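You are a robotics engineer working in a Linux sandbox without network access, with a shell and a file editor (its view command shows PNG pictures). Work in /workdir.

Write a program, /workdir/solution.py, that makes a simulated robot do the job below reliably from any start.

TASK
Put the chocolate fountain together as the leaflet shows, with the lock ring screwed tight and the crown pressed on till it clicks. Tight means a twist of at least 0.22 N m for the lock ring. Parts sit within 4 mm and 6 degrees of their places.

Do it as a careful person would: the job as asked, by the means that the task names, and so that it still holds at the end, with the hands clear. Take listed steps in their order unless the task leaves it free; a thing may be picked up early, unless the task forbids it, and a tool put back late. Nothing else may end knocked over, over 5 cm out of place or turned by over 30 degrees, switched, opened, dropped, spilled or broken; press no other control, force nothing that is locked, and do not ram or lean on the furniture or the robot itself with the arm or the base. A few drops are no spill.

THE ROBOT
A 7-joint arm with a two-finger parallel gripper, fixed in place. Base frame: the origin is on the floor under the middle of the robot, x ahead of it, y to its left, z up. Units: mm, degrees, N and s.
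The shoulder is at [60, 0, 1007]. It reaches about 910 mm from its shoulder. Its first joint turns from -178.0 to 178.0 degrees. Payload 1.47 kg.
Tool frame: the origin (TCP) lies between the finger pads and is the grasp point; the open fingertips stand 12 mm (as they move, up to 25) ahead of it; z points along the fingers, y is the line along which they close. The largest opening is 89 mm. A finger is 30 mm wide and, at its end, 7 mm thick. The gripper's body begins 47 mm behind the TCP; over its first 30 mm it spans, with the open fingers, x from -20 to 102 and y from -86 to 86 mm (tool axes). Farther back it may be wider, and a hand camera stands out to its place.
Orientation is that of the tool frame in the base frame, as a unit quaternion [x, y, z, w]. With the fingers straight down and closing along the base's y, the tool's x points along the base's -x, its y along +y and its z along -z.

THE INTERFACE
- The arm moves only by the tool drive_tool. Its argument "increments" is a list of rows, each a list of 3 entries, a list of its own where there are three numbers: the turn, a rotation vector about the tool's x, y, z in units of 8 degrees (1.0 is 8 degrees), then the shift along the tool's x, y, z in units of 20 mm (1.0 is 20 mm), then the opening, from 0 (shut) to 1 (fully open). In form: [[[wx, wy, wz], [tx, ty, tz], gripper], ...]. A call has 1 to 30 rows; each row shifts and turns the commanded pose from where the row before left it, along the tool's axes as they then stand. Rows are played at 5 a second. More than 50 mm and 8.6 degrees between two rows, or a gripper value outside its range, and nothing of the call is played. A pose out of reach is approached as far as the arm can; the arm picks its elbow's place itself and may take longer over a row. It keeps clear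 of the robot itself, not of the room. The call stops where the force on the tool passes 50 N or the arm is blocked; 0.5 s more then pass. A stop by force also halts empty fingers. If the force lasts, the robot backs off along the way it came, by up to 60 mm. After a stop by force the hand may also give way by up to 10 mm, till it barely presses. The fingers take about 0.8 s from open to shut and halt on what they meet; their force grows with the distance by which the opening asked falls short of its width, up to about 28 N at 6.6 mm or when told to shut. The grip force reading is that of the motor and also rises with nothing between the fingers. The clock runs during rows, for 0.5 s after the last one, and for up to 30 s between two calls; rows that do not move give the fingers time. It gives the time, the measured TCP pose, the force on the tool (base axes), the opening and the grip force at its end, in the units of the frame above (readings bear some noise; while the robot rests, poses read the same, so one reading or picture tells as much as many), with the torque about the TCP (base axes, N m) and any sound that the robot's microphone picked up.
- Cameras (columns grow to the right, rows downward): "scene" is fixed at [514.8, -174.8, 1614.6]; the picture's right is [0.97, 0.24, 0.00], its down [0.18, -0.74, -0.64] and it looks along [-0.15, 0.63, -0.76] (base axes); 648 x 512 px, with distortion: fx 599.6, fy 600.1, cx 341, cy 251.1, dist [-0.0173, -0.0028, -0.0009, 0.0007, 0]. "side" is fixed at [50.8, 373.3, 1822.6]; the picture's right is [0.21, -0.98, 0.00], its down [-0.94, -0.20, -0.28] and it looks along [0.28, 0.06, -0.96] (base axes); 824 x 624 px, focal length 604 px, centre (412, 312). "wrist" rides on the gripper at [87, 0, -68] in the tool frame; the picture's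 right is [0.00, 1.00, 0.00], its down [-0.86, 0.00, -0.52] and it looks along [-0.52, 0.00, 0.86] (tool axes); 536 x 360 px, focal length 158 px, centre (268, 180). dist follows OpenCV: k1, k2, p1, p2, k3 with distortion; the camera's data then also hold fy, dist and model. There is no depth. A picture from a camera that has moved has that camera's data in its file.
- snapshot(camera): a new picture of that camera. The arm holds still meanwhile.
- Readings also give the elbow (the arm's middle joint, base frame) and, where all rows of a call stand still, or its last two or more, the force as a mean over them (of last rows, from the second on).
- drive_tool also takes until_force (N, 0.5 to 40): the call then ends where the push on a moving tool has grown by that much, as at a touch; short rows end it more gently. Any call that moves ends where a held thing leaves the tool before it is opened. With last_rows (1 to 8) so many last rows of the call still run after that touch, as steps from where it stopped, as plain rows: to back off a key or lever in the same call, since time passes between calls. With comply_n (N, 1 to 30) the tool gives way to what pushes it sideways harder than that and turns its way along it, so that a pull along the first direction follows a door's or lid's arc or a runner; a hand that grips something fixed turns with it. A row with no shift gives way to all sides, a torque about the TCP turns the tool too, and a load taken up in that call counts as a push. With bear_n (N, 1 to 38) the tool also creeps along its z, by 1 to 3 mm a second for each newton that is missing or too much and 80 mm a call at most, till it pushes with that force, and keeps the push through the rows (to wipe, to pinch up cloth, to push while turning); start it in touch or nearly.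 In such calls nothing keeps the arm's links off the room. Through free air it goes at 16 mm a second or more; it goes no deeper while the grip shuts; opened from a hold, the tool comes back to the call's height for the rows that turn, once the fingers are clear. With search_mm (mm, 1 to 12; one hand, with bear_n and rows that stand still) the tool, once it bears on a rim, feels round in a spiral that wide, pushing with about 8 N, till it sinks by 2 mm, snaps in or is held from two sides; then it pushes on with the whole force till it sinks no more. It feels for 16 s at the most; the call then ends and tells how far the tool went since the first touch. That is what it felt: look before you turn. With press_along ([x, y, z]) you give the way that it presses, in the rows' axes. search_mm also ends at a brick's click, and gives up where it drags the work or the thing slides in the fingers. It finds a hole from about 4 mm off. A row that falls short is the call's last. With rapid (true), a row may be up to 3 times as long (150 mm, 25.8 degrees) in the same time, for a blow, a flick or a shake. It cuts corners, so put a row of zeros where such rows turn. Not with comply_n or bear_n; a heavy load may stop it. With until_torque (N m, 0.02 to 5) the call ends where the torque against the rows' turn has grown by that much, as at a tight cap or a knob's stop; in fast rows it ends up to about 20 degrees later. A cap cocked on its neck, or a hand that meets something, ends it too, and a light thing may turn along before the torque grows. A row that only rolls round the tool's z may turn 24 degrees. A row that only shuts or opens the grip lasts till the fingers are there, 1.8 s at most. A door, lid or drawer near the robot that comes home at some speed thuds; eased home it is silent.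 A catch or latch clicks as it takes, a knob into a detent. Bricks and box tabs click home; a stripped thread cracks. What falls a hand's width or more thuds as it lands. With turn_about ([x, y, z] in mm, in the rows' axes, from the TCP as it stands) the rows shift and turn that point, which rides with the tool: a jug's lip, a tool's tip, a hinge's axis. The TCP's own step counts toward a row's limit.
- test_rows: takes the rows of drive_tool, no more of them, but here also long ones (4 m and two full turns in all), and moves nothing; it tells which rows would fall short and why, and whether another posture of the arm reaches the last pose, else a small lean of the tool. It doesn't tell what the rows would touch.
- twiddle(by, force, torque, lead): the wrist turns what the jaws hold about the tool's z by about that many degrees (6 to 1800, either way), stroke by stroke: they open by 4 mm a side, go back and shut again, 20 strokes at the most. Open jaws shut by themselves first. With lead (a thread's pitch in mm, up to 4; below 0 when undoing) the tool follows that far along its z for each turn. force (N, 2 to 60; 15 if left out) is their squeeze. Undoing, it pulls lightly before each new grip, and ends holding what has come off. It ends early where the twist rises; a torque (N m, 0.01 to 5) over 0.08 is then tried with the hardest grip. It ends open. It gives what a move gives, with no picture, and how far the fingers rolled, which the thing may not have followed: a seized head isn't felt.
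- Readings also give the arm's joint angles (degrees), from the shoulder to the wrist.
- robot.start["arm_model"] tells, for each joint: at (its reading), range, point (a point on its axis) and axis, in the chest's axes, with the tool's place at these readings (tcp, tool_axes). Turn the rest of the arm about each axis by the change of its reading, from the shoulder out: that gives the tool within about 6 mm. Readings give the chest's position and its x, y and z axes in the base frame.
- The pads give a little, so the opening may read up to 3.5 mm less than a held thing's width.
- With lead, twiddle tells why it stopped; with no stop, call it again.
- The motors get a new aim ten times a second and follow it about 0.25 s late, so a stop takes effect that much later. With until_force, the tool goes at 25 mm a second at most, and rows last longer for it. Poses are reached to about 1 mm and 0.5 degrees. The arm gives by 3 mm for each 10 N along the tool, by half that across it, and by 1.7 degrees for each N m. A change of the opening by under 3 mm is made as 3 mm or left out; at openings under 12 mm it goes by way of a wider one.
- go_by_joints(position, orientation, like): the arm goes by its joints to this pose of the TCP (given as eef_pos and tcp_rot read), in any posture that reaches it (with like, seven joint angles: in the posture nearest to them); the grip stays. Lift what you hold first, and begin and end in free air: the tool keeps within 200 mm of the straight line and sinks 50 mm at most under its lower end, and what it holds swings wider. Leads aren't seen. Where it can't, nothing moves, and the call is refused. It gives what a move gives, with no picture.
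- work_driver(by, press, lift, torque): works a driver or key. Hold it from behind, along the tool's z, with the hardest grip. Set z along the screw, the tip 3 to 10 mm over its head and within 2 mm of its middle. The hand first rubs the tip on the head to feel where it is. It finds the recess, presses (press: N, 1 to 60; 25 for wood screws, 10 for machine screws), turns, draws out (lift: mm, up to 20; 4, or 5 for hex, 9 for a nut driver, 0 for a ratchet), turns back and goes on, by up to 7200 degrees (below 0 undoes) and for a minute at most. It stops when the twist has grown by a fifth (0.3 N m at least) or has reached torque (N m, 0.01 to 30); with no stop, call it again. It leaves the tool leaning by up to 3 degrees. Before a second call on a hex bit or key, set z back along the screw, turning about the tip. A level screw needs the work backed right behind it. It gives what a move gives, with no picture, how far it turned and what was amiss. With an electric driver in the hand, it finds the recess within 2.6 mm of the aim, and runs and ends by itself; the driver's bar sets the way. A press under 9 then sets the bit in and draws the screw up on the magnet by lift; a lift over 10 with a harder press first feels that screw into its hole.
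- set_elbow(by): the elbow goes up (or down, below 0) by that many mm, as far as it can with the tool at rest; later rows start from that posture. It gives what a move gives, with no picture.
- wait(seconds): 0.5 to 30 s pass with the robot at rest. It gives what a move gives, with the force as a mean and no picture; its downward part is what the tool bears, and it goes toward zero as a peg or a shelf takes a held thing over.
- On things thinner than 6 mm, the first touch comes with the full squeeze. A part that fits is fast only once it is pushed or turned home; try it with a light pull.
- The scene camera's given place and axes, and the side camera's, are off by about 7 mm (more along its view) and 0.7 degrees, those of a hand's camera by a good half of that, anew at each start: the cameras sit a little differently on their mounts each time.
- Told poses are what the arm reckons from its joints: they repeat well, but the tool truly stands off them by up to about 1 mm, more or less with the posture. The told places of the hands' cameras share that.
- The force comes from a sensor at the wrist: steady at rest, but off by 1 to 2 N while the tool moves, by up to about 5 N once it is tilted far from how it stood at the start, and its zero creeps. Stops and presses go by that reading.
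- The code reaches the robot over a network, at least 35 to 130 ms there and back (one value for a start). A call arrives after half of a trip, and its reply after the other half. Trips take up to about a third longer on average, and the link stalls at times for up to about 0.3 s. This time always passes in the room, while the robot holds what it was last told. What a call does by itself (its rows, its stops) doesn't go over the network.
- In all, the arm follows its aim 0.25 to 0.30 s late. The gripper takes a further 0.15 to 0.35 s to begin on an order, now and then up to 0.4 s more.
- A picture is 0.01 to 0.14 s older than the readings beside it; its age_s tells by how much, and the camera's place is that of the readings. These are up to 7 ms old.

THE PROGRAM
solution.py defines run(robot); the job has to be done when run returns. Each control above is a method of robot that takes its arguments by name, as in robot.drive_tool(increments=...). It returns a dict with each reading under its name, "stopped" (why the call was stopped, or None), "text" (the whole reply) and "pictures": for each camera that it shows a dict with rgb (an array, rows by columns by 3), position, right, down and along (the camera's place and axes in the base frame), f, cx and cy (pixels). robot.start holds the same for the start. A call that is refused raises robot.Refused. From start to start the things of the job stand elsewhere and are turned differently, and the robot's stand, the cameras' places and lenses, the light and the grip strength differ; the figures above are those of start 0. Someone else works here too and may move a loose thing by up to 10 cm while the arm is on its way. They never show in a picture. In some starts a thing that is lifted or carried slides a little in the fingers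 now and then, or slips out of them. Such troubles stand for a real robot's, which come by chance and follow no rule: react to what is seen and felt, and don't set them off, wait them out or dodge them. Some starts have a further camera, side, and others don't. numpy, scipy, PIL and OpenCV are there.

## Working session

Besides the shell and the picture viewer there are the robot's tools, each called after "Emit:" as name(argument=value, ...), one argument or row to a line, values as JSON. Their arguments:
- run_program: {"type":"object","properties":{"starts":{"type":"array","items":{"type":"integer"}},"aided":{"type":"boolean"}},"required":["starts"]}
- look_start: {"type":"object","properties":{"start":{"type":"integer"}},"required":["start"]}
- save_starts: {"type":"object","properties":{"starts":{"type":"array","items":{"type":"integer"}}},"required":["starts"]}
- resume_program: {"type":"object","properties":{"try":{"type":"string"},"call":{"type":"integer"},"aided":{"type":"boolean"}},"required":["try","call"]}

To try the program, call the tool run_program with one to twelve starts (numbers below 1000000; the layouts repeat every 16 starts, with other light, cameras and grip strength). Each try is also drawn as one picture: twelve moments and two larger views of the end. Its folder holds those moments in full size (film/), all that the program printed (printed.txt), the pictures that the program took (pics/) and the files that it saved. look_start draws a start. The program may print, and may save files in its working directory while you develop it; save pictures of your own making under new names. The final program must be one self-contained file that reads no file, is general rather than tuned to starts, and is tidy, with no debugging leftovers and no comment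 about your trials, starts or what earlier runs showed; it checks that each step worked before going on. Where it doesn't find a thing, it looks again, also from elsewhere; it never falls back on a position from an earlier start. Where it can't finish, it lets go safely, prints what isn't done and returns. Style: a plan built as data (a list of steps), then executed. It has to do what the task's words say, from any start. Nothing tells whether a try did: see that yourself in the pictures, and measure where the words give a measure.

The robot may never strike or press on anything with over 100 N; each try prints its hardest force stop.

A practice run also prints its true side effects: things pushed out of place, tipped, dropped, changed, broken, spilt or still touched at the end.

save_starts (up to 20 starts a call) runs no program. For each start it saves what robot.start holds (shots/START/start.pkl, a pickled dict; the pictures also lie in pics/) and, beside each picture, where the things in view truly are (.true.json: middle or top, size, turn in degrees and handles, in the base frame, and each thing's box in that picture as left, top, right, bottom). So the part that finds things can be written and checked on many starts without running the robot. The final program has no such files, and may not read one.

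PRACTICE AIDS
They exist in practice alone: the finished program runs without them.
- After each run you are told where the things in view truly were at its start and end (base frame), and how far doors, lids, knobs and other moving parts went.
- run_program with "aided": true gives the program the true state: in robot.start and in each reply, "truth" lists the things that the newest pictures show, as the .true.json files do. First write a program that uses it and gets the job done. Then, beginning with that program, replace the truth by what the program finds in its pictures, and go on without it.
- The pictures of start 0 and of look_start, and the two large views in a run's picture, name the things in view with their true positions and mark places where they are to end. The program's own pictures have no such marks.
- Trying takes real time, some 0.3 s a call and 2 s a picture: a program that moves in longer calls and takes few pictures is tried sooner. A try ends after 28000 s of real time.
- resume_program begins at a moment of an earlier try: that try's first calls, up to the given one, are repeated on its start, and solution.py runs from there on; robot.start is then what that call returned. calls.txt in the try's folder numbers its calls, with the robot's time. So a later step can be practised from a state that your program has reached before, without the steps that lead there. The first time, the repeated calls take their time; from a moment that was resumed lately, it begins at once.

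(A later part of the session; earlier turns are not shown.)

```bash
cd /workdir && cat src/a_head.py src/b_parts.py src/c_vision.py
```

```text
"""Puts the chocolate fountain together in the order of its leaflet.

Every part is a body of revolution, so the hand camera finds it by fitting its circular edges:
on the table, between the fingers and on the fountain.  PLAN lists the steps and run() executes
them.  Lengths are in mm, angles in degrees, forces in N; a pose is a 4 x 4 matrix.
"""
from dataclasses import dataclass
from itertools import product

import cv2
import numpy as np
from numpy.linalg import inv, norm
from scipy.spatial.transform import Rotation

UP = np.array([0.0, 0.0, 1.0])


class Trouble(Exception):
    """A step did not go as it should."""


# ---------------------------------------------------------------------------------- geometry

def pose(shift=(0, 0, 0), turn=(0, 0, 0)):
    """The pose, or stack of poses, with this position and this rotation vector."""
    shift, turn = np.broadcast_arrays(np.asarray(shift, float), np.asarray(turn, float))
    result = np.zeros(shift.shape[:-1] + (4, 4))
    matrices = Rotation.from_rotvec(np.radians(turn).reshape(-1, 3)).as_matrix()
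    result[..., :3, :3] = matrices.reshape(shift.shape + (3,))
    result[..., :3, 3] = shift
    result[..., 3, 3] = 1
    return result


def place_of(frame):
    return frame[..., :3, 3]


def turn_of(frame):
    vectors = Rotation.from_matrix(frame[..., :3, :3].reshape(-1, 3, 3)).as_rotvec(degrees=True)
    return vectors.reshape(frame.shape[:-2] + (3,))


def carry(frame, points):
    """Points given in a frame, in the axes that the frame is given in."""
    return np.asarray(points) @ np.swapaxes(frame[..., :3, :3], -1, -2) + frame[..., None, :3, 3]


def raised(frame, height):
    return pose(np.multiply.outer(height, UP)) @ frame


def spin(angle):
    return pose(turn=np.multiply.outer(angle, UP))


def wrapped(angle):
    return (angle + 180) % 360 - 180


def heading(vector):
    return np.degrees(np.arctan2(vector[..., 1], vector[..., 0]))


def lean_of(frame):
    return np.degrees(np.arccos(np.clip(frame[2, 2], -1, 1)))


def lies(frame):
    return lean_of(frame) > 45


def hand_pose(tilt=0.0, roll=0.0):
    """Fingers down with the camera toward +x; tilt swings the fingertips toward +x."""
    return pose(turn=(180, 0, 0)) @ pose(turn=(0, tilt, 0)) @ pose(turn=(roll, 0, 0))


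# ------------------------------------------------------------------------ parts and gripper

@dataclass(frozen=True, eq=False)
class Part:
    """A body of revolution about its z axis, with its foot at z = 0."""

    name: str
    outline: tuple      # corners (radius, z) of its cross-section
    circles: tuple      # those (radius, z) that show as edges in a picture
    flanks: tuple = ()  # cylinders (radius, from z, to z) whose sides show as edges
    leans: tuple = (0, 9, 18)  # of its axis, after a fall

    @property
    def radius(self):
        return max(r for r, _ in self.outline)

    @property
    def height(self):
        return max(z for _, z in self.outline)

    def middle(self, frame):
        return place_of(frame) + frame[:3, 2] * self.height / 2

    def stances(self, spot):
        """The poses in which it may come to rest with its middle over a spot of the floor."""
        for lean in self.leans:
            sine, cosine = np.sin(np.radians(lean)), np.cos(np.radians(lean))
            height = max(r * sine + (self.height / 2 - z) * cosine for r, z in self.outline)
            for way in np.linspace(0, 360, int(36 * sine) + 1, endpoint=False):
                yield (pose(spot + height * UP) @ spin(way) @ pose(turn=(0, lean, 0)) @ spin(-way)
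                       @ pose(-self.height / 2 * UP))

    def hides(self, points, eye):
        """Which of the points this body hides from the eye."""
        corner = np.array(self.outline, float)
        r0, z0 = corner.T
        dr, dz = (np.roll(corner, -1, 0) - corner).T
        dz = np.where(dz == 0, 0.01, dz)
        ray = eye - points
        length = norm(ray, axis=1, keepdims=True)
        ray = ray / length
        wall, widening = r0 + dr / dz * (points[:, 2:] - z0), dr / dz * ray[:, 2:]
        a = (ray[:, :2] ** 2).sum(1)[:, None] - widening ** 2
        b = (ray[:, :2] * points[:, :2]).sum(1)[:, None] - wall * widening
        c = (points[:, :2] ** 2).sum(1)[:, None] - wall ** 2
        with np.errstate(invalid="ignore", divide="ignore"):
            along = (np.multiply.outer([-1, 1], np.sqrt(b * b - a * c)) - b) / a
            share = (points[:, 2:] + along * ray[:, 2:] - z0) / dz
        return ((along > 1.2) & (along < length) & (share >= 0) & (share <= 1)).any((0, 2))

    def edges(self, eye):
        """Points on the edges that the eye sees, and the edges' directions there."""
        points, ways = [], []
        for r, z in self.circles:
            angle = np.linspace(0, 2 * np.pi, int(10 * r ** 0.5), endpoint=False)
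            points.append(np.c_[r * np.cos(angle), r * np.sin(angle), z + 0 * angle])
            ways.append(np.c_[-np.sin(angle), np.cos(angle), 0 * angle])
        for (r, low, high), side in product(self.flanks, (-1, 1)):
            if norm(eye[:2]) > r + 10:
                angle = np.arctan2(eye[1], eye[0]) + side * np.arccos(r / norm(eye[:2]))
                z = np.arange(low, high, 2.5 * norm(eye - high * UP) / norm(eye[:2]))[:, None]
                points.append([r * np.cos(angle), r * np.sin(angle), 0] + z * UP)
                ways.append(UP + 0 * z)
        points, ways = np.vstack(points), np.vstack(ways)
        seen = ~self.hides(points, eye)
        return points[seen], ways[seen]

    def distance(self, points):
        """How far points are from the surface."""
        corner = np.array(self.outline, float)
        side = np.roll(corner, -1, 0) - corner
        offset = np.stack([norm(points[..., :2], axis=-1), points[..., 2]], -1)[..., None, :] - corner
        share = np.clip((offset * side).sum(-1) / (side * side).sum(-1), 0, 1)
        return norm(offset - share[..., None] * side, axis=-1).min(-1)


def tier(name, bore, radius):
    collar = bore + 3.5
    return Part(name,
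                ((bore, 17), (radius - 3, 0), (radius, 0), (radius, 2), (collar, 20), (collar, 32),
                 (bore, 32)),
                ((radius, 1.7), (collar, 32), (bore, 32), (bore, 17)))


BASE = Part("base",
            ((0, 0), (65, 0), (65, 7), (62, 50), (57, 58), (16, 58), (16, 76), (13, 76), (13, 95),
             (11, 98), (7, 98), (5, 96), (5, 84), (0, 84)),
            ((57.3, 58.4), (12.2, 96.5), (15.5, 76.5)),
            ((16, 60, 75), (13, 78, 95)))
BASIN = Part("basin",
             ((16.75, 0), (40, 0), (85, 15), (90.5, 42), (87.5, 42), (81.75, 17.5), (16.75, 3)),
             ((90.8, 42), (87.3, 42), (81.6, 17.7), (16.6, 3)))
RING = Part("lock ring",
            ((17, 0), (27, 0), (27, 16), (17, 16)),
            ((26.75, 15.7), (16.8, 15.6), (26.5, 0), (16.8, 0.5)),
            leans=(0, 12, 25, 90))
TOWER = Part("tower",
             ((13.5, 0), (25, 0), (25, 38), (22, 38), (22, 68), (19, 68), (19, 98), (16, 98),
              (16, 134), (13.5, 134)),
             ((13.7, 134), (16, 134), (25, 0), (24.8, 38)),
             ((25, 3, 36), (22, 40, 66), (19, 70, 96), (16, 100, 132)),
             leans=(0, 93))
AUGER = Part("auger",
             ((0, 0), (4, 0), (4, 20), (12, 20), (12, 112), (4, 112), (4, 130), (5.8, 134), (5.8, 157),
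              (4, 160), (0, 160)),
             ((4.2, 160),),
             ((5.8, 134, 156), (4, 118, 130), (12, 40, 112)),
             leans=(0, 5, 10))
CUP = Part("auger's cup", ((0, 0), (16, 0), (16, 40), (0, 40)), ((16, 0), (14.3, 40)), ((16, 3, 38),))
AUGER_IN_CUP = Part("auger", CUP.outline[:3] + ((12, 40),) + AUGER.outline[4:],
                    AUGER.circles + CUP.circles, AUGER.flanks[:2] + CUP.flanks)
LARGE_TIER = tier("large tier", 22.5, 63)
MEDIUM_TIER = tier("medium tier", 19.5, 53)
SMALL_TIER = tier("small tier", 16.5, 43)
CROWN = Part("crown",
             ((16.5, 0), (19.5, 0), (19.5, 12), (27, 27), (24.5, 27), (15.5, 13.5), (6.3, 13.5),
              (6.3, 10), (16.5, 10)),
             ((27, 27), (24.5, 27), (15.5, 13.5), (6.3, 13.5), (19.5, 0), (16.5, 0)),
             leans=(0, 15, 75, 180))
PARTS = (BASE, BASIN, LARGE_TIER, MEDIUM_TIER, SMALL_TIER, RING, CROWN, TOWER, AUGER)
AT_FIRST = {AUGER: AUGER_IN_CUP}  # what a part looks like before it has been touched

TABLE_HEIGHT = 755.0  # nominal; the survey measures it
TRAY_FLOOR = 6.0      # above the table
TRAY_RIM = 16.0
FULL_OPENING = 88.8


def fingertip(width):
    """How far ahead of the TCP the fingers end at this opening: they swing on 55 mm links."""
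    return np.sqrt(55 ** 2 - (width / 2 - 8.94) ** 2) - 30.04


def gripper_boxes(width):
    """Corners of boxes round what the hand camera sees of the gripper, in the tool's frame."""
    y, z = width / 2, fingertip(width)
    spans = [((-15, 15), (y, y + 8), (z - 40, z)),
             ((-15, 15), (y + 1, y + 33), (z - 68, z - 42)),
             ((-12, 12), (y + 20, 88), (-90, z - 50)),
             ((-21, 21), (0, 55), (-80, -47))]
    return [np.array(list(product(*span))) * (1, side, 1) for span in spans for side in (-1, 1)]


# Edges of the open gripper that stand out against the room: (from, to) in the tool's frame.
GRIPPER_EDGES = (((-15, 44.85, -22), (-15, 44.85, 7)),
                 ((-10, 45.2, 12), (10, 45.2, 12)),
                 ((14.5, 46.5, 11.3), (14.5, 50, 11.3)),
                 ((15, 52, -1), (15, 52, 8)))


def hand_spheres(width):
    """Spheres (x, y, z, radius) that cover fingers, knuckles, body and camera."""
    y, z = width / 2, fingertip(width)
    paired = np.array([(9, y + 3, z - 6, 7), (-9, y + 3, z - 6, 7), (0, y + 3, z - 25, 13),
                       (0, y + 17, z - 50, 16), (0, y / 3 + 54, -62, 18), (0, 28, -72, 25),
                       (0, 18, -110, 38)])
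    single = [(0, 0, -160, 45), (0, 0, -205, 45), (0, 0, -247, 48), (-42, 0, -110, 30),
              (87, 0, -68, 19), (60, 0, -100, 10)]
    return np.vstack([paired, paired * (1, -1, 1, 1), single])


# ------------------------------------------------------------------------------------ vision

def camera_pose(picture):
    axes = np.transpose([picture["right"], picture["down"], picture["along"]])
    return pose(picture["position"], Rotation.from_matrix(axes).as_rotvec(degrees=True))


class View:
    """A picture of the hand camera, with the tool's pose and the camera's pose on the tool."""

    def __init__(self, picture, tool, mount, width, held=()):
        self.tool, self.mount, self.held = tool, mount, held
        self.focal = picture["f"]
        self.centre = np.array([picture["cx"], picture["cy"]]) - 0.5
        self.rgb = picture["rgb"]
        tones = cv2.GaussianBlur(np.sqrt(self.rgb.astype(np.float32) + 8), (0, 0), 0.5)
        self.slopes = [cv2.Scharr(tones, -1, 1, 0) / 32, cv2.Scharr(tones, -1, 0, 1) / 32]
        self.blind = np.zeros(self.rgb.shape[:2], np.uint8)
        for box in gripper_boxes(width):
            corners = self.pixels(carry(inv(mount), box)).round().astype(np.int32)
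            cv2.fillConvexPoly(self.blind, cv2.convexHull(corners), 1)
        self.blind = cv2.dilate(self.blind, np.ones((5, 5)), borderValue=1)

    @property
    def camera(self):
        return self.tool @ self.mount

    def pixels(self, points):
        return points[..., :2] / np.maximum(points[..., 2:], 5) * self.focal + self.centre

    def project(self, frame, points, ways):
        """Pixels and normals of edge points, whose frame is given in the camera's axes."""
        pixels = self.pixels(carry(frame, points))
        way = self.pixels(carry(frame, points + 0.1 * ways)) - pixels
        return pixels, way[..., ::-1] * (-1, 1) / (norm(way, axis=-1, keepdims=True) + 1e-9)

    def read(self, image, pixels, outside=0):
        shape = pixels.shape[:-1] + image.shape[2:]
        if pixels.size == 0:
            return np.zeros(shape)
        grid = pixels.reshape(-1, *pixels.shape[-2:]).astype(np.float32)
        return cv2.remap(image, grid, None, cv2.INTER_LINEAR, borderValue=outside).reshape(shape)

    def shows(self, pixels):
        return self.read(self.blind, pixels, outside=1) == 0

    def contrast(self, pixels, normals, strictness=1):
        """How much faster the colour changes along the normals than across them."""
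        du, dv = (self.read(slope, pixels) for slope in self.slopes)
        nu, nv = normals[..., :1].astype(np.float32), normals[..., 1:].astype(np.float32)
        along, across = (np.sqrt(np.einsum("...i,...i", d, d)) for d in (du * nu + dv * nv, du * nv - dv * nu))
        return along - strictness * across

    def evidence(self, pixels, normals):
        """From -1 to 1 for each edge point: how clearly the picture has that edge."""
        contrast = self.contrast(pixels, normals, strictness=1.7)
        return contrast / (np.abs(contrast) + 0.6)

    def nearest_edges(self, pixels, normals, reach):
        """How far along each normal the picture has an edge, and how far to trust it."""
        offsets = np.arange(-reach - 0.5, reach + 0.6, 0.5)
        contrast = self.contrast(pixels[:, None] + offsets[:, None] * normals[:, None], normals[:, None])
        left, middle, right = contrast[:, :-2], contrast[:, 1:-1], contrast[:, 2:]
        peaks = np.where((middle >= left) & (middle > right), np.maximum(middle, 0), 0)
        pick = np.arange(len(pixels)), (peaks * np.exp(-(offsets[1:-1] / reach) ** 2)).argmax(1)
        bend = np.maximum(2 * middle[pick] - left[pick] - right[pick], 1e-6)
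        fine = np.clip(0.25 * (right[pick] - left[pick]) / bend, -0.25, 0.25)
        return offsets[1:-1][pick[1]] + fine, peaks[pick] ** 2 / (peaks[pick] ** 2 + 0.15 ** 2)

    def edges_of(self, part, frame, others=()):
        """The edge points of a part at this pose that neither others nor the gripper hide."""
        eye = place_of(self.camera)
        points, ways = part.edges(carry(inv(frame), [eye])[0])
        world = carry(frame, points)
        seen = self.shows(self.pixels(carry(inv(self.camera), world)))
        for other, where in [*others, *self.held]:
            if other is not part:
                seen &= ~other.hides(carry(inv(where), world), carry(inv(where), [eye])[0])
        return points[seen], ways[seen]


def fit(sights, spread, reaches=(2.5, 1.5, 1.5, 1.0)):
    """The small corrections that lay model edges on the pictures' edges.

    A sight is (view, points, ways, frame), where frame(corrections) gives the points' frame in
    the camera's axes.  Each correction is held toward zero with its spread.
    """
    spread = np.asarray(spread, float)
    sights = [sight for sight in sights if len(sight[1]) >= 5]
    values = np.zeros(len(spread))
    for reach in reaches if sights else ():
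        slopes, offsets, trusts = [], [], []
        for view, points, ways, frame in sights:
            pixels, normals = view.project(frame(values), points, ways)
            nudged = view.pixels(carry(frame(values + 0.01 * np.eye(len(values))), points))
            offset, trust = view.nearest_edges(pixels, normals, reach)
            slopes.append(((nudged - pixels) * normals).sum(-1).T / 0.01)
            offsets.append(offset)
            trusts.append(trust)
        slope, offset, trust = np.vstack(slopes), np.hstack(offsets), np.hstack(trusts)
        change = np.zeros(len(spread))
        for scale in (reach, reach / 2, reach / 3):
            weighted = slope.T * (2 * trust / (1 + ((offset - slope @ change) / scale) ** 2))
            change = np.linalg.solve(weighted @ slope + np.diag(spread ** -2),
                                     weighted @ offset - values / spread ** 2)
        values = values + change
    return values


def likeness(part, frame, views, others=()):
    """How well the pictures bear out that the part is at this pose: about 0 if not at all."""
    total, count = 0.0, 0.1 * len(views) * len(part.edges(np.array([100, 0, 300]))[0])
    for view in views:
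        points, ways = view.edges_of(part, frame, others)
        if len(points):
            total += view.evidence(*view.project(inv(view.camera) @ frame, points, ways)).sum()
            count += len(points)
    return total / count


def refine(things, views, pivot, spread, others=(), reaches=(2.5, 1.5, 1.5, 1.0)):
    """The small motion that brings things, (part, pose) each, to where the pictures show them.

    spread holds the likely shifts along and turns about the axes of the pivot.
    """
    def motion(values):
        return pivot @ pose(values[..., :3], values[..., 3:]) @ inv(pivot)

    def sight(view, part, frame):
        return (view, *view.edges_of(part, frame, others),
                lambda values: inv(view.camera) @ motion(values) @ frame)

    return motion(fit([sight(view, *thing) for view in views for thing in things], spread, reaches))


def track(part, frame, view, pivot, play, others):
    """The pose of a held part, which may have slid down in the fingers."""
    matches = []
    for drop in (0, 3, 6, 9, 12, -3):
        start = raised(frame, -drop)
        spread = (play, play, 0.5 + play, play, play, play)
        found = refine([(part, start)], [view], pivot, spread, others) @ start
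        matches.append((found, likeness(part, found, [view], others)))
    best = max(matches, key=lambda match: match[1])
    return best[0] if best[1] > matches[0][1] + 0.05 else matches[0][0]


def likely_poses(part, views, stance, extent, step, count):
    """The best rough matches, (pose, score) each, for a pose shifted level by up to the extent."""
    offsets = np.arange(-extent, extent + step / 2, step)
    grid = np.stack(np.meshgrid(offsets, offsets, [0]), -1).reshape(-1, 3)
    spots, turn = place_of(stance) + grid[norm(grid, axis=1) <= extent], pose(turn=turn_of(stance))
    total, seen = np.zeros(len(spots)), np.full(len(spots), 8.0 * len(views))
    for view in views:
        to_eye = carry(inv(turn), place_of(view.camera) - spots)
        zones = norm(to_eye[:, :2], axis=1) // 30 + 1j * (to_eye[:, 2] // 30)
        middles = view.pixels(carry(inv(view.camera), spots + part.middle(turn)))
        in_view = (np.abs(middles - view.centre) < view.centre).all(1)
        for zone in np.unique(zones[in_view]):
            chosen = np.flatnonzero(in_view & (zones == zone))
            points, ways = part.edges(30 * np.array([zone.real + 0.5, 0, zone.imag + 0.5]))
            few = np.linspace(0, len(points) - 1, 48).astype(int)
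            frames = inv(view.camera) @ pose(spots[chosen]) @ turn @ spin(heading(to_eye[chosen]))
            pixels, normals = view.project(*(a.astype(np.float32) for a in (frames, points[few], ways[few])))
            shown = view.shows(pixels)
            total[chosen] += (shown * view.evidence(pixels, normals)).sum(1)
            seen[chosen] += shown.sum(1)
    scores, best = total / seen, []
    while len(best) < count and scores.max() > 0:
        spot = spots[scores.argmax()]
        best.append((pose(spot) @ turn, scores.max()))
        scores[norm(spots - spot, axis=1) < 3 * step] = 0
    return best


def find(part, views, stances, extent, others=(), taken=(), spread=(3, 3, 0.7, 0.01, 0.01, 0.01)):
    """The pose and likeness of the best match near any of the stances, clear of the things taken."""
    def is_clear(frame):
        return all(norm((part.middle(frame) - other.middle(where))[:2]) > other.radius + 5
                   for other, where in taken)

    step, count = (3.5, 15) if extent > 100 else (1.0, 2)
    rough = [match for stance in stances for match in likely_poses(part, views, stance, extent, step, count)]
    rough = sorted((match for match in rough if is_clear(match[0])), key=lambda match: -match[1])
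    matches = [(None, 0.0)]
    for frame, _ in rough[:count + len(stances) // 2]:
        frame = refine([(part, frame)], views, pose(part.middle(frame)), spread, others) @ frame
        matches.append((frame, likeness(part, frame, views, others)))
    return max(matches, key=lambda match: match[1])


def gripper_edges():
    share = np.linspace(0, 1, 10)[:, None]
    ends = [np.array(edge) * (1, side, 1) for edge in GRIPPER_EDGES for side in (-1, 1)]
    return (np.vstack([a + share * (b - a) for a, b in ends]),
            np.vstack([0 * share + (b - a) / norm(b - a) for a, b in ends]))


def mount_from_fingers(views):
    """The camera's pose on the tool, shifted till the open fingers lie where the views show them."""
    offsets = np.arange(-14, 14.1, 1.0)
    mounts = views[0].mount @ pose(list(product(offsets, repeat=3)))
    scores = sum(view.evidence(*view.project(inv(mounts), *gripper_edges())).sum(1) for view in views)
    return mounts[scores.argmax()]
```

```bash
cd /workdir && cat src/d_arm.py src/e_plan.py src/f_scene.py
```

```text
# --------------------------------------------------------------------------------------- arm

class Chain:
    """The arm's kinematics, for stacks of postures."""

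    def __init__(self, start):
        model = start["arm_model"]
        chest = pose(start["chest position"])
        chest[:3, :3] = np.transpose(start["chest axes"])
        self.zero = np.array(model["at"])
        self.limits = np.array(model["range"])
        self.points = carry(chest, model["point"])
        self.axes = np.array(model["axis"]) @ chest[:3, :3].T
        tool_turn = Rotation.from_matrix(np.transpose(model["tool_axes"])).as_rotvec(degrees=True)
        self.tool = chest @ pose(model["tcp"], tool_turn)
        self.shoulder = self.points[0]

    def forward(self, joints):
        """The tool's pose, and a point and the direction of each joint's axis."""
        links = pose(turn=(joints - self.zero)[..., None] * self.axes)
        links[..., :3, 3] = self.points - (links[..., :3, :3] @ self.points[..., None])[..., 0]
        for i in range(1, 7):
            links[..., i, :, :] = links[..., i - 1, :, :] @ links[..., i, :, :]
        points = (links[..., :3, :3] @ self.points[..., None])[..., 0] + place_of(links)
        axes = (links[..., :3, :3] @ self.axes[..., None])[..., 0]
        return links[..., 6, :, :] @ self.tool, points, axes

    def follow(self, joints, target):
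        """The postures that least joint motion leads to on a short way to the target poses."""
        for _ in range(3):
            tool, points, axes = self.forward(joints)
            levers = np.cross(axes, place_of(tool)[:, None] - points) / 300
            jacobian = np.concatenate([levers, axes], -1)
            error = np.concatenate([np.degrees((place_of(target) - place_of(tool)) / 300),
                                    turn_of(target @ inv(tool))], -1)
            normal = jacobian.transpose(0, 2, 1) @ jacobian + 1e-3 * np.eye(6)
            joints = joints + (jacobian @ np.linalg.solve(normal, error[..., None]))[..., 0]
        return joints

    def bearing(self, point):
        return heading(point - self.shoulder)

    def radius(self, point):
        return norm((point - self.shoulder)[..., :2], axis=-1)

    def point_at(self, radius, bearing, height):
        angle = np.radians(bearing)
        return np.stack(np.broadcast_arrays(self.shoulder[0] + radius * np.cos(angle),
                                            self.shoulder[1] + radius * np.sin(angle), height), -1)

    def between(self, first, last, share):
        """The tool part of the way between two poses, on an arc round the shoulder.

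        The camera never passes between the hand and the shoulder, where the last joint ends.
        """
        stances, leans = [], []
        for tool in (first, last):
            point, facing = place_of(tool), heading(tool[..., :3, 1]) + 90
            bearing = self.bearing(point)
            stances.append(np.stack([self.radius(point), bearing, point[..., 2],
                                     wrapped(facing - bearing)], -1))
            leans.append(spin(-facing) @ pose(turn=turn_of(tool)))
        radius, bearing, height, swing = np.moveaxis(
            (1 - share) * stances[0] + share * stances[1], -1, 0)
        lean = leans[0] @ pose(turn=share * turn_of(inv(leans[0]) @ leans[1]))
        return pose(self.point_at(radius, bearing, height)) @ spin(bearing + swing) @ lean


class Arm:
    """Moves the tool, and keeps its newest readings and the pose that it was last told."""

    def __init__(self, robot):
        self.robot = robot
        self.chain = Chain(robot.start)
        self.heard = ""
        self.note(robot.start)
        self.opening = min(self.width / FULL_OPENING, 1.0)

    def note(self, reply):
        turn = Rotation.from_quat(reply["tcp_rot"]).as_rotvec(degrees=True)
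        self.told = self.tool = pose(reply["eef_pos"], turn)
        self.joints = np.array(reply["joint angles"])
        self.force = np.array(reply["ft_force"])
        self.torque = np.array(reply["wrist_torque"])
        self.width = reply["width"]
        self.heard += str(reply.get("heard") or "")
        return reply

    @property
    def swing(self):
        """How far the camera is turned to the left of straight out from the shoulder."""
        return wrapped(heading(self.tool[:3, 1]) + 90 - self.chain.bearing(place_of(self.tool)))

    def rows(self, poses):
        """The rows that lead through the poses.  The robot takes shifts in tenths of a mm."""
        here, rows = self.told, []
        for target in poses:
            step = inv(here) @ target
            shift, turn = place_of(step).round(1), turn_of(step).round(2)
            here = here @ pose(shift, turn)
            rows.append([(turn / 8).tolist(), (shift / 20).tolist(), self.opening])
        return rows

    def drive(self, poses, **options):
        """Plays one row for each pose; returns why the robot stopped short, if it did."""
        for i in range(0, len(poses), 30):
            batch = poses[i:i + 30]
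            stopped = self.note(self.robot.drive_tool(increments=self.rows(batch), **options))["stopped"]
            if stopped:
                return stopped
            lag = inv(batch[-1]) @ self.tool
            if "bear_n" not in options:
                if norm(place_of(lag)) > 15 or norm(turn_of(lag)) > 4:
                    return "the arm fell short of its aim"
                share = 0.2 if norm(self.force) < 3.5 else 0.0
                self.told = batch[-1] @ pose(share * place_of(lag), share * turn_of(lag))
        return None

    def line(self, target, step=20.0, **options):
        """Moves straight to the target, by so many mm a row, and settles there."""
        change = inv(self.told) @ target
        shift, turn = place_of(change), turn_of(change)
        count = int(max(norm(shift) / step, norm(turn) / 6)) + 1
        shares = np.minimum(np.arange(1, count + 3)[:, None] / count, 1)
        return self.drive(list(self.told @ pose(shares * shift, shares * turn)), **options)

    def travel(self, *targets):
        """Moves through free air by way of the targets, and makes sure that it got there."""
        poses = []
        for first, last in zip([self.told, *targets], targets):
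            samples = np.array([self.chain.between(first, last, s) for s in np.linspace(0, 1, 9)])
            steps = inv(samples[:-1]) @ samples[1:]
            rows = max(norm(place_of(steps), axis=1).max() / 35, norm(turn_of(steps), axis=1).max() / 8)
            count = int(8 * rows) + 1
            poses += [self.chain.between(first, last, (i + 1) / count) for i in range(count)]
        stopped = self.drive(poses + poses[-1:] * 2)
        if stopped:
            raise Trouble(stopped)

    def roll(self, angle, step, pitch=0.0, **options):
        """Turns the tool about its z by so many degrees a row, following a thread of this pitch."""
        angles = np.linspace(0, angle, int(np.ceil(abs(angle) / step)) + 1)[1:]
        return self.drive([self.told @ raised(spin(a), pitch * a / 360) for a in angles], **options)

    def feel_for_hole(self, force):
        """Bears down and feels round in a spiral till what is held sinks in."""
        down = -self.tool[2, :3]
        return self.drive([self.told] * 2, bear_n=force, search_mm=4, press_along=down.tolist())

    def unfold(self, target, bearing, swing):
        """Goes to a pose by the joints, into the plain posture with the elbow up."""
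        orientation = Rotation.from_matrix(target[:3, :3]).as_quat().tolist()
        self.note(self.robot.go_by_joints(position=place_of(target).tolist(), orientation=orientation,
                                          like=[float(bearing), -20, 0, 120, 0, 50, -float(swing)]))

    def grip(self, width):
        self.opening = min(width / FULL_OPENING, 1.0)
        self.drive([self.told])

    def reaches(self, poses):
        return "fall short" not in self.robot.test_rows(increments=self.rows(poses))["text"]


# -------------------------------------------------------------------------------------- plan

@dataclass(frozen=True)
class Grip:
    """How the fingers take a part."""

    width: float            # of the part between the pads
    spot: tuple             # (radius, z) of the point of the part that lies midway between them
    tilts: tuple            # of the hand, to choose from
    pad: tuple = (0, 10)    # where the spot lies on the pads: (x, distance from the fingertips)
    roll: float = 0.0       # slope of the gripped wall
    play: float = 0.12      # how far the camera may correct the hold; 0 where the fingers hide it

    @property
    def opening(self):
        return self.width + 24

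    @property
    def contact(self):
        """The spot, in the tool's frame."""
        return pose((self.pad[0], 0, fingertip(self.width) - self.pad[1]))

    def holds(self):
        """The poses of the tool, in the part's frame, to choose from."""
        radius, z = self.spot
        return np.array([pose((0, side * radius, z)) @ hand_pose(tilt, -side * self.roll) @ inv(self.contact)
                         for tilt in self.tilts for side in ((-1, 1) if radius else (1,))])


@dataclass(frozen=True)
class Step:
    """One thing that the leaflet asks for."""

    action: str             # place, screw or press
    part: Part
    grip: Grip
    onto: Part              # the part that it is lined up with
    seat: float             # height of its foot over the table when the step is done
    slack: float            # any higher than this over its seat, it has caught on something
    stops: tuple = ()       # heights over the seat at which it is looked at and lined up
    mouth: float = 0.0      # z of the place on the part that has to be in line

    def __str__(self):
        return f"{self.action} the {self.part.name}"


def collar_grip(width, tilt):
    """A tier is held by its collar with the pads' corners, the hand tilted to let the tower pass."""
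    return Grip(width, (0, 21.5), (tilt,), pad=(-15, 1))


RING_GRIP = Grip(54, (0, 8), (0, 12, 24), pad=(0, 0.5))

PLAN = [
    Step("place", BASIN, Grip(5.6, (86.5, 32), (0,), roll=16.5, play=0.6), BASE, 58, 8, stops=(90, 60)),
    Step("place", RING, RING_GRIP, BASE, 71, 3, stops=(46, 15)),
    Step("screw", RING, RING_GRIP, BASE, 62, 3),
    Step("place", TOWER, Grip(32, (0, 118), (0, 10, 20, 30)), BASE, 78, 9, stops=(70, 28)),
    Step("place", AUGER, Grip(12, (0, 144), (0, 10, 20, 30), play=0), TOWER, 82, 12, stops=(155, 125), mouth=20),
    Step("place", LARGE_TIER, collar_grip(52, 63), TOWER, 98, 9, stops=(160, 106, 38), mouth=17),
    Step("place", MEDIUM_TIER, collar_grip(46, 50), TOWER, 130, 9, stops=(128, 74, 38), mouth=17),
    Step("place", SMALL_TIER, collar_grip(40, 45), TOWER, 162, 9, stops=(96, 42), mouth=17),
    Step("place", CROWN, Grip(54, (0, 26.5), (0, 10, 20)), TOWER, 203.5, 4.5, stops=(52, 17)),
    Step("press", CROWN, Grip(41, (0, 27), (0, 15), pad=(0, 0)), TOWER, 202, 3),
]

# How a part that has fallen over is taken, by the number of quarter turns that it leans.
SIDEWAYS = (-60, -45, 60, 75, 90, 105)
RESCUE_GRIPS = {(TOWER, 1): Grip(32, (0, 118), SIDEWAYS, pad=(0, 7)),
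                (RING, 1): Grip(54, (0, 8), (60,)),
                (RING, 2): Grip(54, (0, 6), (150,), pad=(0, 0)),
                (CROWN, 1): Grip(54, (0, 26.5), (-30, 45, 60)),
                (CROWN, 2): Grip(39, (0, 6), (150,), pad=(0, 0))}

THREAD_PITCH = 3.0
TIGHT = 0.35        # N m that the lock ring has to bear, safely more than the task asks
STROKE_END = 75.0   # how far the camera swings to either side while the hand screws
FOUND = 0.15        # least likeness of a part that is really there
ATTEMPTS = 8

# Viewpoints for finding the parts: (bearing from the middle of the work, distance from the
# shoulder, swing of the camera from straight out, tilt).
SWEEP = [(-36, 450, -50, 30), (-55, 520, -30, 25), (-28, 560, 0, 25), (-18, 480, 35, 20), (0, 420, 0, 35),
         (18, 480, -35, 20), (28, 560, 0, 25), (55, 520, 30, 25), (36, 450, 50, 30)]
ASIDE = (0, 12, -12)  # turns of the whole sweep, for looking again from elsewhere


# ------------------------------------------------------------------------------------- scene

class Scene:
    """Where the loose parts and the fountain are, as last seen by the hand camera."""

    def __init__(self, robot, arm):
        self.robot, self.arm = robot, arm
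        self.mount = inv(arm.tool) @ camera_pose(robot.start["pictures"]["wrist"])
        self.table = TABLE_HEIGHT
        self.places = {}
        self.built = [BASE]
        self.in_hand = {}
        self.last_seen = {}
        overview = robot.start["pictures"]["scene"]
        distance = (self.table - overview["position"][2]) / overview["along"][2]
        self.bearing = arm.chain.bearing(overview["position"] + distance * overview["along"])

    def look(self):
        picture = self.robot.snapshot(camera="wrist")["pictures"]["wrist"]
        held = [(part, self.arm.tool @ frame) for part, frame in self.in_hand.items()]
        return View(picture, self.arm.tool, self.mount, self.arm.width, held)

    def things(self, but=None):
        return [(part, frame) for part, frame in self.places.items() if part is not but]

    def fountain(self):
        return [(part, self.places[part]) for part in self.built]

    def missing(self):
        return [part for part in PARTS if part not in self.places and part not in self.in_hand]

    def lose(self, part):
        self.last_seen[part] = part.middle(self.places.pop(part))

    def top(self, but=None):
        """The height of the tallest thing."""
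        return max((frame[2, 3] + part.height for part, frame in self.things(but)), default=0)

    def seat(self, step):
        """The pose that the step's part has when it is home."""
        axis = carry(self.places[step.onto], [step.onto.height * UP])[0]
        return pose((*axis[:2], self.places[BASE][2, 3] + step.seat))

    def viewpoint(self, offset, radius, swing, tilt):
        height = max(self.table + 255, self.top() + 60 + sum(part.height for part in self.in_hand))
        bearing = self.bearing + offset
        return pose(self.arm.chain.point_at(radius, bearing, height)) @ spin(bearing + swing) @ hand_pose(tilt)

    def rest_pose(self):
        return raised(self.viewpoint(*SWEEP[0]), 50)

    def sweep(self, aside=0):
        """Takes a picture from each viewpoint, all of them turned aside by so many degrees."""
        views = []
        for offset, *rest in SWEEP:
            self.arm.travel(self.viewpoint(offset + aside, *rest))
            views.append(self.look())
        return views

    def survey(self):
        """Finds all parts, and from them where the camera sits on the hand."""
        offset, _, swing, _ = SWEEP[0]
        self.arm.unfold(self.rest_pose(), self.bearing + offset, swing)
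        for aside in ASIDE:
            views = self.sweep(aside)
            self.remount(views, mount_from_fingers(views))
            for _ in range(2):
                self.search(self.missing(), views)
                self.calibrate(views)
            if not self.missing():
                self.places[CUP] = self.places[AUGER]
                return
        raise Trouble("not found: " + ", ".join(part.name for part in self.missing()))

    def remount(self, views, mount):
        self.mount = mount
        for view in views:
            view.mount = mount

    def search(self, parts, views):
        """Looks for upright parts all over the table."""
        for part in parts:
            height = self.table + (0 if part is BASE else TRAY_FLOOR)
            middle = pose(self.arm.chain.point_at(500, self.bearing, height))
            frame, score = find(AT_FIRST.get(part, part), views, [middle], 650, self.things(), self.things())
            dbg("search", part.name, float(score), None if frame is None else place_of(frame))
            if score > FOUND:
                self.places[part] = pose((*frame[:2, 3], height))

    def search_near(self, part, views, extent):
        """Looks round the place where a part was last seen; it may lean or lie there."""
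        stances = list(part.stances(np.array([*self.last_seen[part][:2], self.table + TRAY_FLOOR / 2])))
        frame, score = find(part, views, stances, extent, self.things(), self.things(but=CUP),
                            spread=(3, 3, 3, 4, 4, 4))
        dbg("near", part.name, float(score), None if frame is None else (part.middle(frame).round(1), lean_of(frame).round(1)))
        if score > 1.4 * FOUND:
            floors = [pose((*part.middle(frame)[:2], self.table + floor)) for floor in (0, TRAY_FLOOR)]
            upright, upright_score = find(part, views, floors, 4, self.things())
            dbg("upright", float(upright_score))
            self.places[part] = upright if upright_score > 0.8 * score else frame

    def calibrate(self, views):
        """Fits the camera's mount, the table's height and the parts' places to all views at once."""
        things = self.things()
        spread = ([(3, 3, 3), (0.6, 0.6, 0.6), (0.3, 0.3, 0.3), (0.01, 0.01, 5)]
                  + [(0.3, 0.3, 0.3)] * len(views) + [(5, 5, 0.1)] * len(things))

        def unpack(values):
            blocks = np.moveaxis(values.reshape(*values.shape[:-1], -1, 3), -2, 0)
            shift, turn, finger_error, table, *rest = blocks
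            return (self.mount @ pose(shift, turn), finger_error, rest[:len(views)],
                    [table + move for move in rest[len(views):]])

        def part_frame(values, i, k):
            mount, _, arm_errors, moves = unpack(values)
            return inv(views[i].tool @ mount) @ pose(moves[k] - arm_errors[i]) @ things[k][1]

        def finger_frame(values):
            mount, finger_error, _, _ = unpack(values)
            return inv(mount) @ pose(finger_error)

        sights = [(view, *gripper_edges(), finger_frame) for view in views]
        for (i, view), (k, (part, frame)) in product(enumerate(views), enumerate(things)):
            edges = view.edges_of(AT_FIRST.get(part, part), frame, self.things(but=part))
            sights.append((view, *edges, lambda values, i=i, k=k: part_frame(values, i, k)))
        mount, _, _, moves = unpack(fit(sights, np.ravel(spread)))
        self.remount(views, mount)
        for (part, frame), move in zip(things, moves):
            self.places[part] = pose(move) @ frame
            self.table += move[2] / len(things)
        dbg("calibrated", place_of(mount), "table", self.table)

    def still_there(self, part, views):
        """Whether a loose part is where it was; its place is made more exact on the way."""
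        before, others = self.places[part], self.things(but=part)
        frame, score = find(part, views, [before], 15, others)
        self.places[part] = refine([(part, before)], views, pose(place_of(before)),
                                   (0.3, 0.3, 0.05, 0.01, 0.01, 0.01), others) @ before
        dbg("again", part.name, float(score), None if frame is None else norm(place_of(frame - before)), place_of(self.places[part]))
        return score > 1.3 * FOUND and norm(place_of(frame - before)) < 4.5

    def is_home(self, step, views):
        """Whether the views show the step's part on its seat."""
        frame, score = find(step.part, views, [self.seat(step)], 3, self.things())
        dbg("placed", float(score), None if frame is None else place_of(frame - self.seat(step)))
        return score > FOUND

    def build_in(self, step, views):
        """Counts the step's part to the fountain."""
        self.places[step.part] = self.seat(step)
        self.built.append(step.part)
        self.follow_fountain(views, step.part)

    def find_loose_parts(self, views, extent):
        """Finds the loose parts again, and returns those that have stayed where they were."""
        loose = [part for part in PARTS if part in self.places and part not in self.built]
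        stayed = [part for part in loose if self.still_there(part, views)]
        for part in loose:
            if part not in stayed:
                self.lose(part)
        for part in self.missing():
            self.search_near(part, views, extent)
        self.search(self.missing(), views)
        return stayed

    def find_fountain(self, views):
        landmark = BASIN if BASIN in self.built else BASE
        before = self.places[landmark]
        frame, score = find(landmark, views, [before], 150)
        dbg("landmark", float(score), None if frame is None else place_of(frame))
        if score < FOUND:
            raise Trouble("the fountain is not to be seen")
        for part in self.built:
            self.places[part] = pose(place_of(frame - before) * (1, 1, 0)) @ self.places[part]

    def follow_fountain(self, views, target):
        """Updates where the fountain stands, the target part in particular; False if it has gone."""
        others = self.things()
        motion = refine(self.fountain(), views, self.places[BASE], (0.7, 0.7, 0.3, 0.01, 0.01, 0.01), others)
        dbg("fountain", place_of(motion @ self.places[target]), np.array([likeness(p, motion @ f, views, others) for p, f in self.fountain()]))
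        if max(likeness(part, motion @ frame, views, others) for part, frame in self.fountain()) < FOUND:
            return False
        for part in self.built:
            self.places[part] = motion @ self.places[part]
        frame = self.places[target]
        self.places[target] = refine([(target, frame)], views, frame, (0.3, 0.3, 0.01, 0.01, 0.01, 0.01),
                                     others, reaches=(1.5, 1.0)) @ frame
        return True
```

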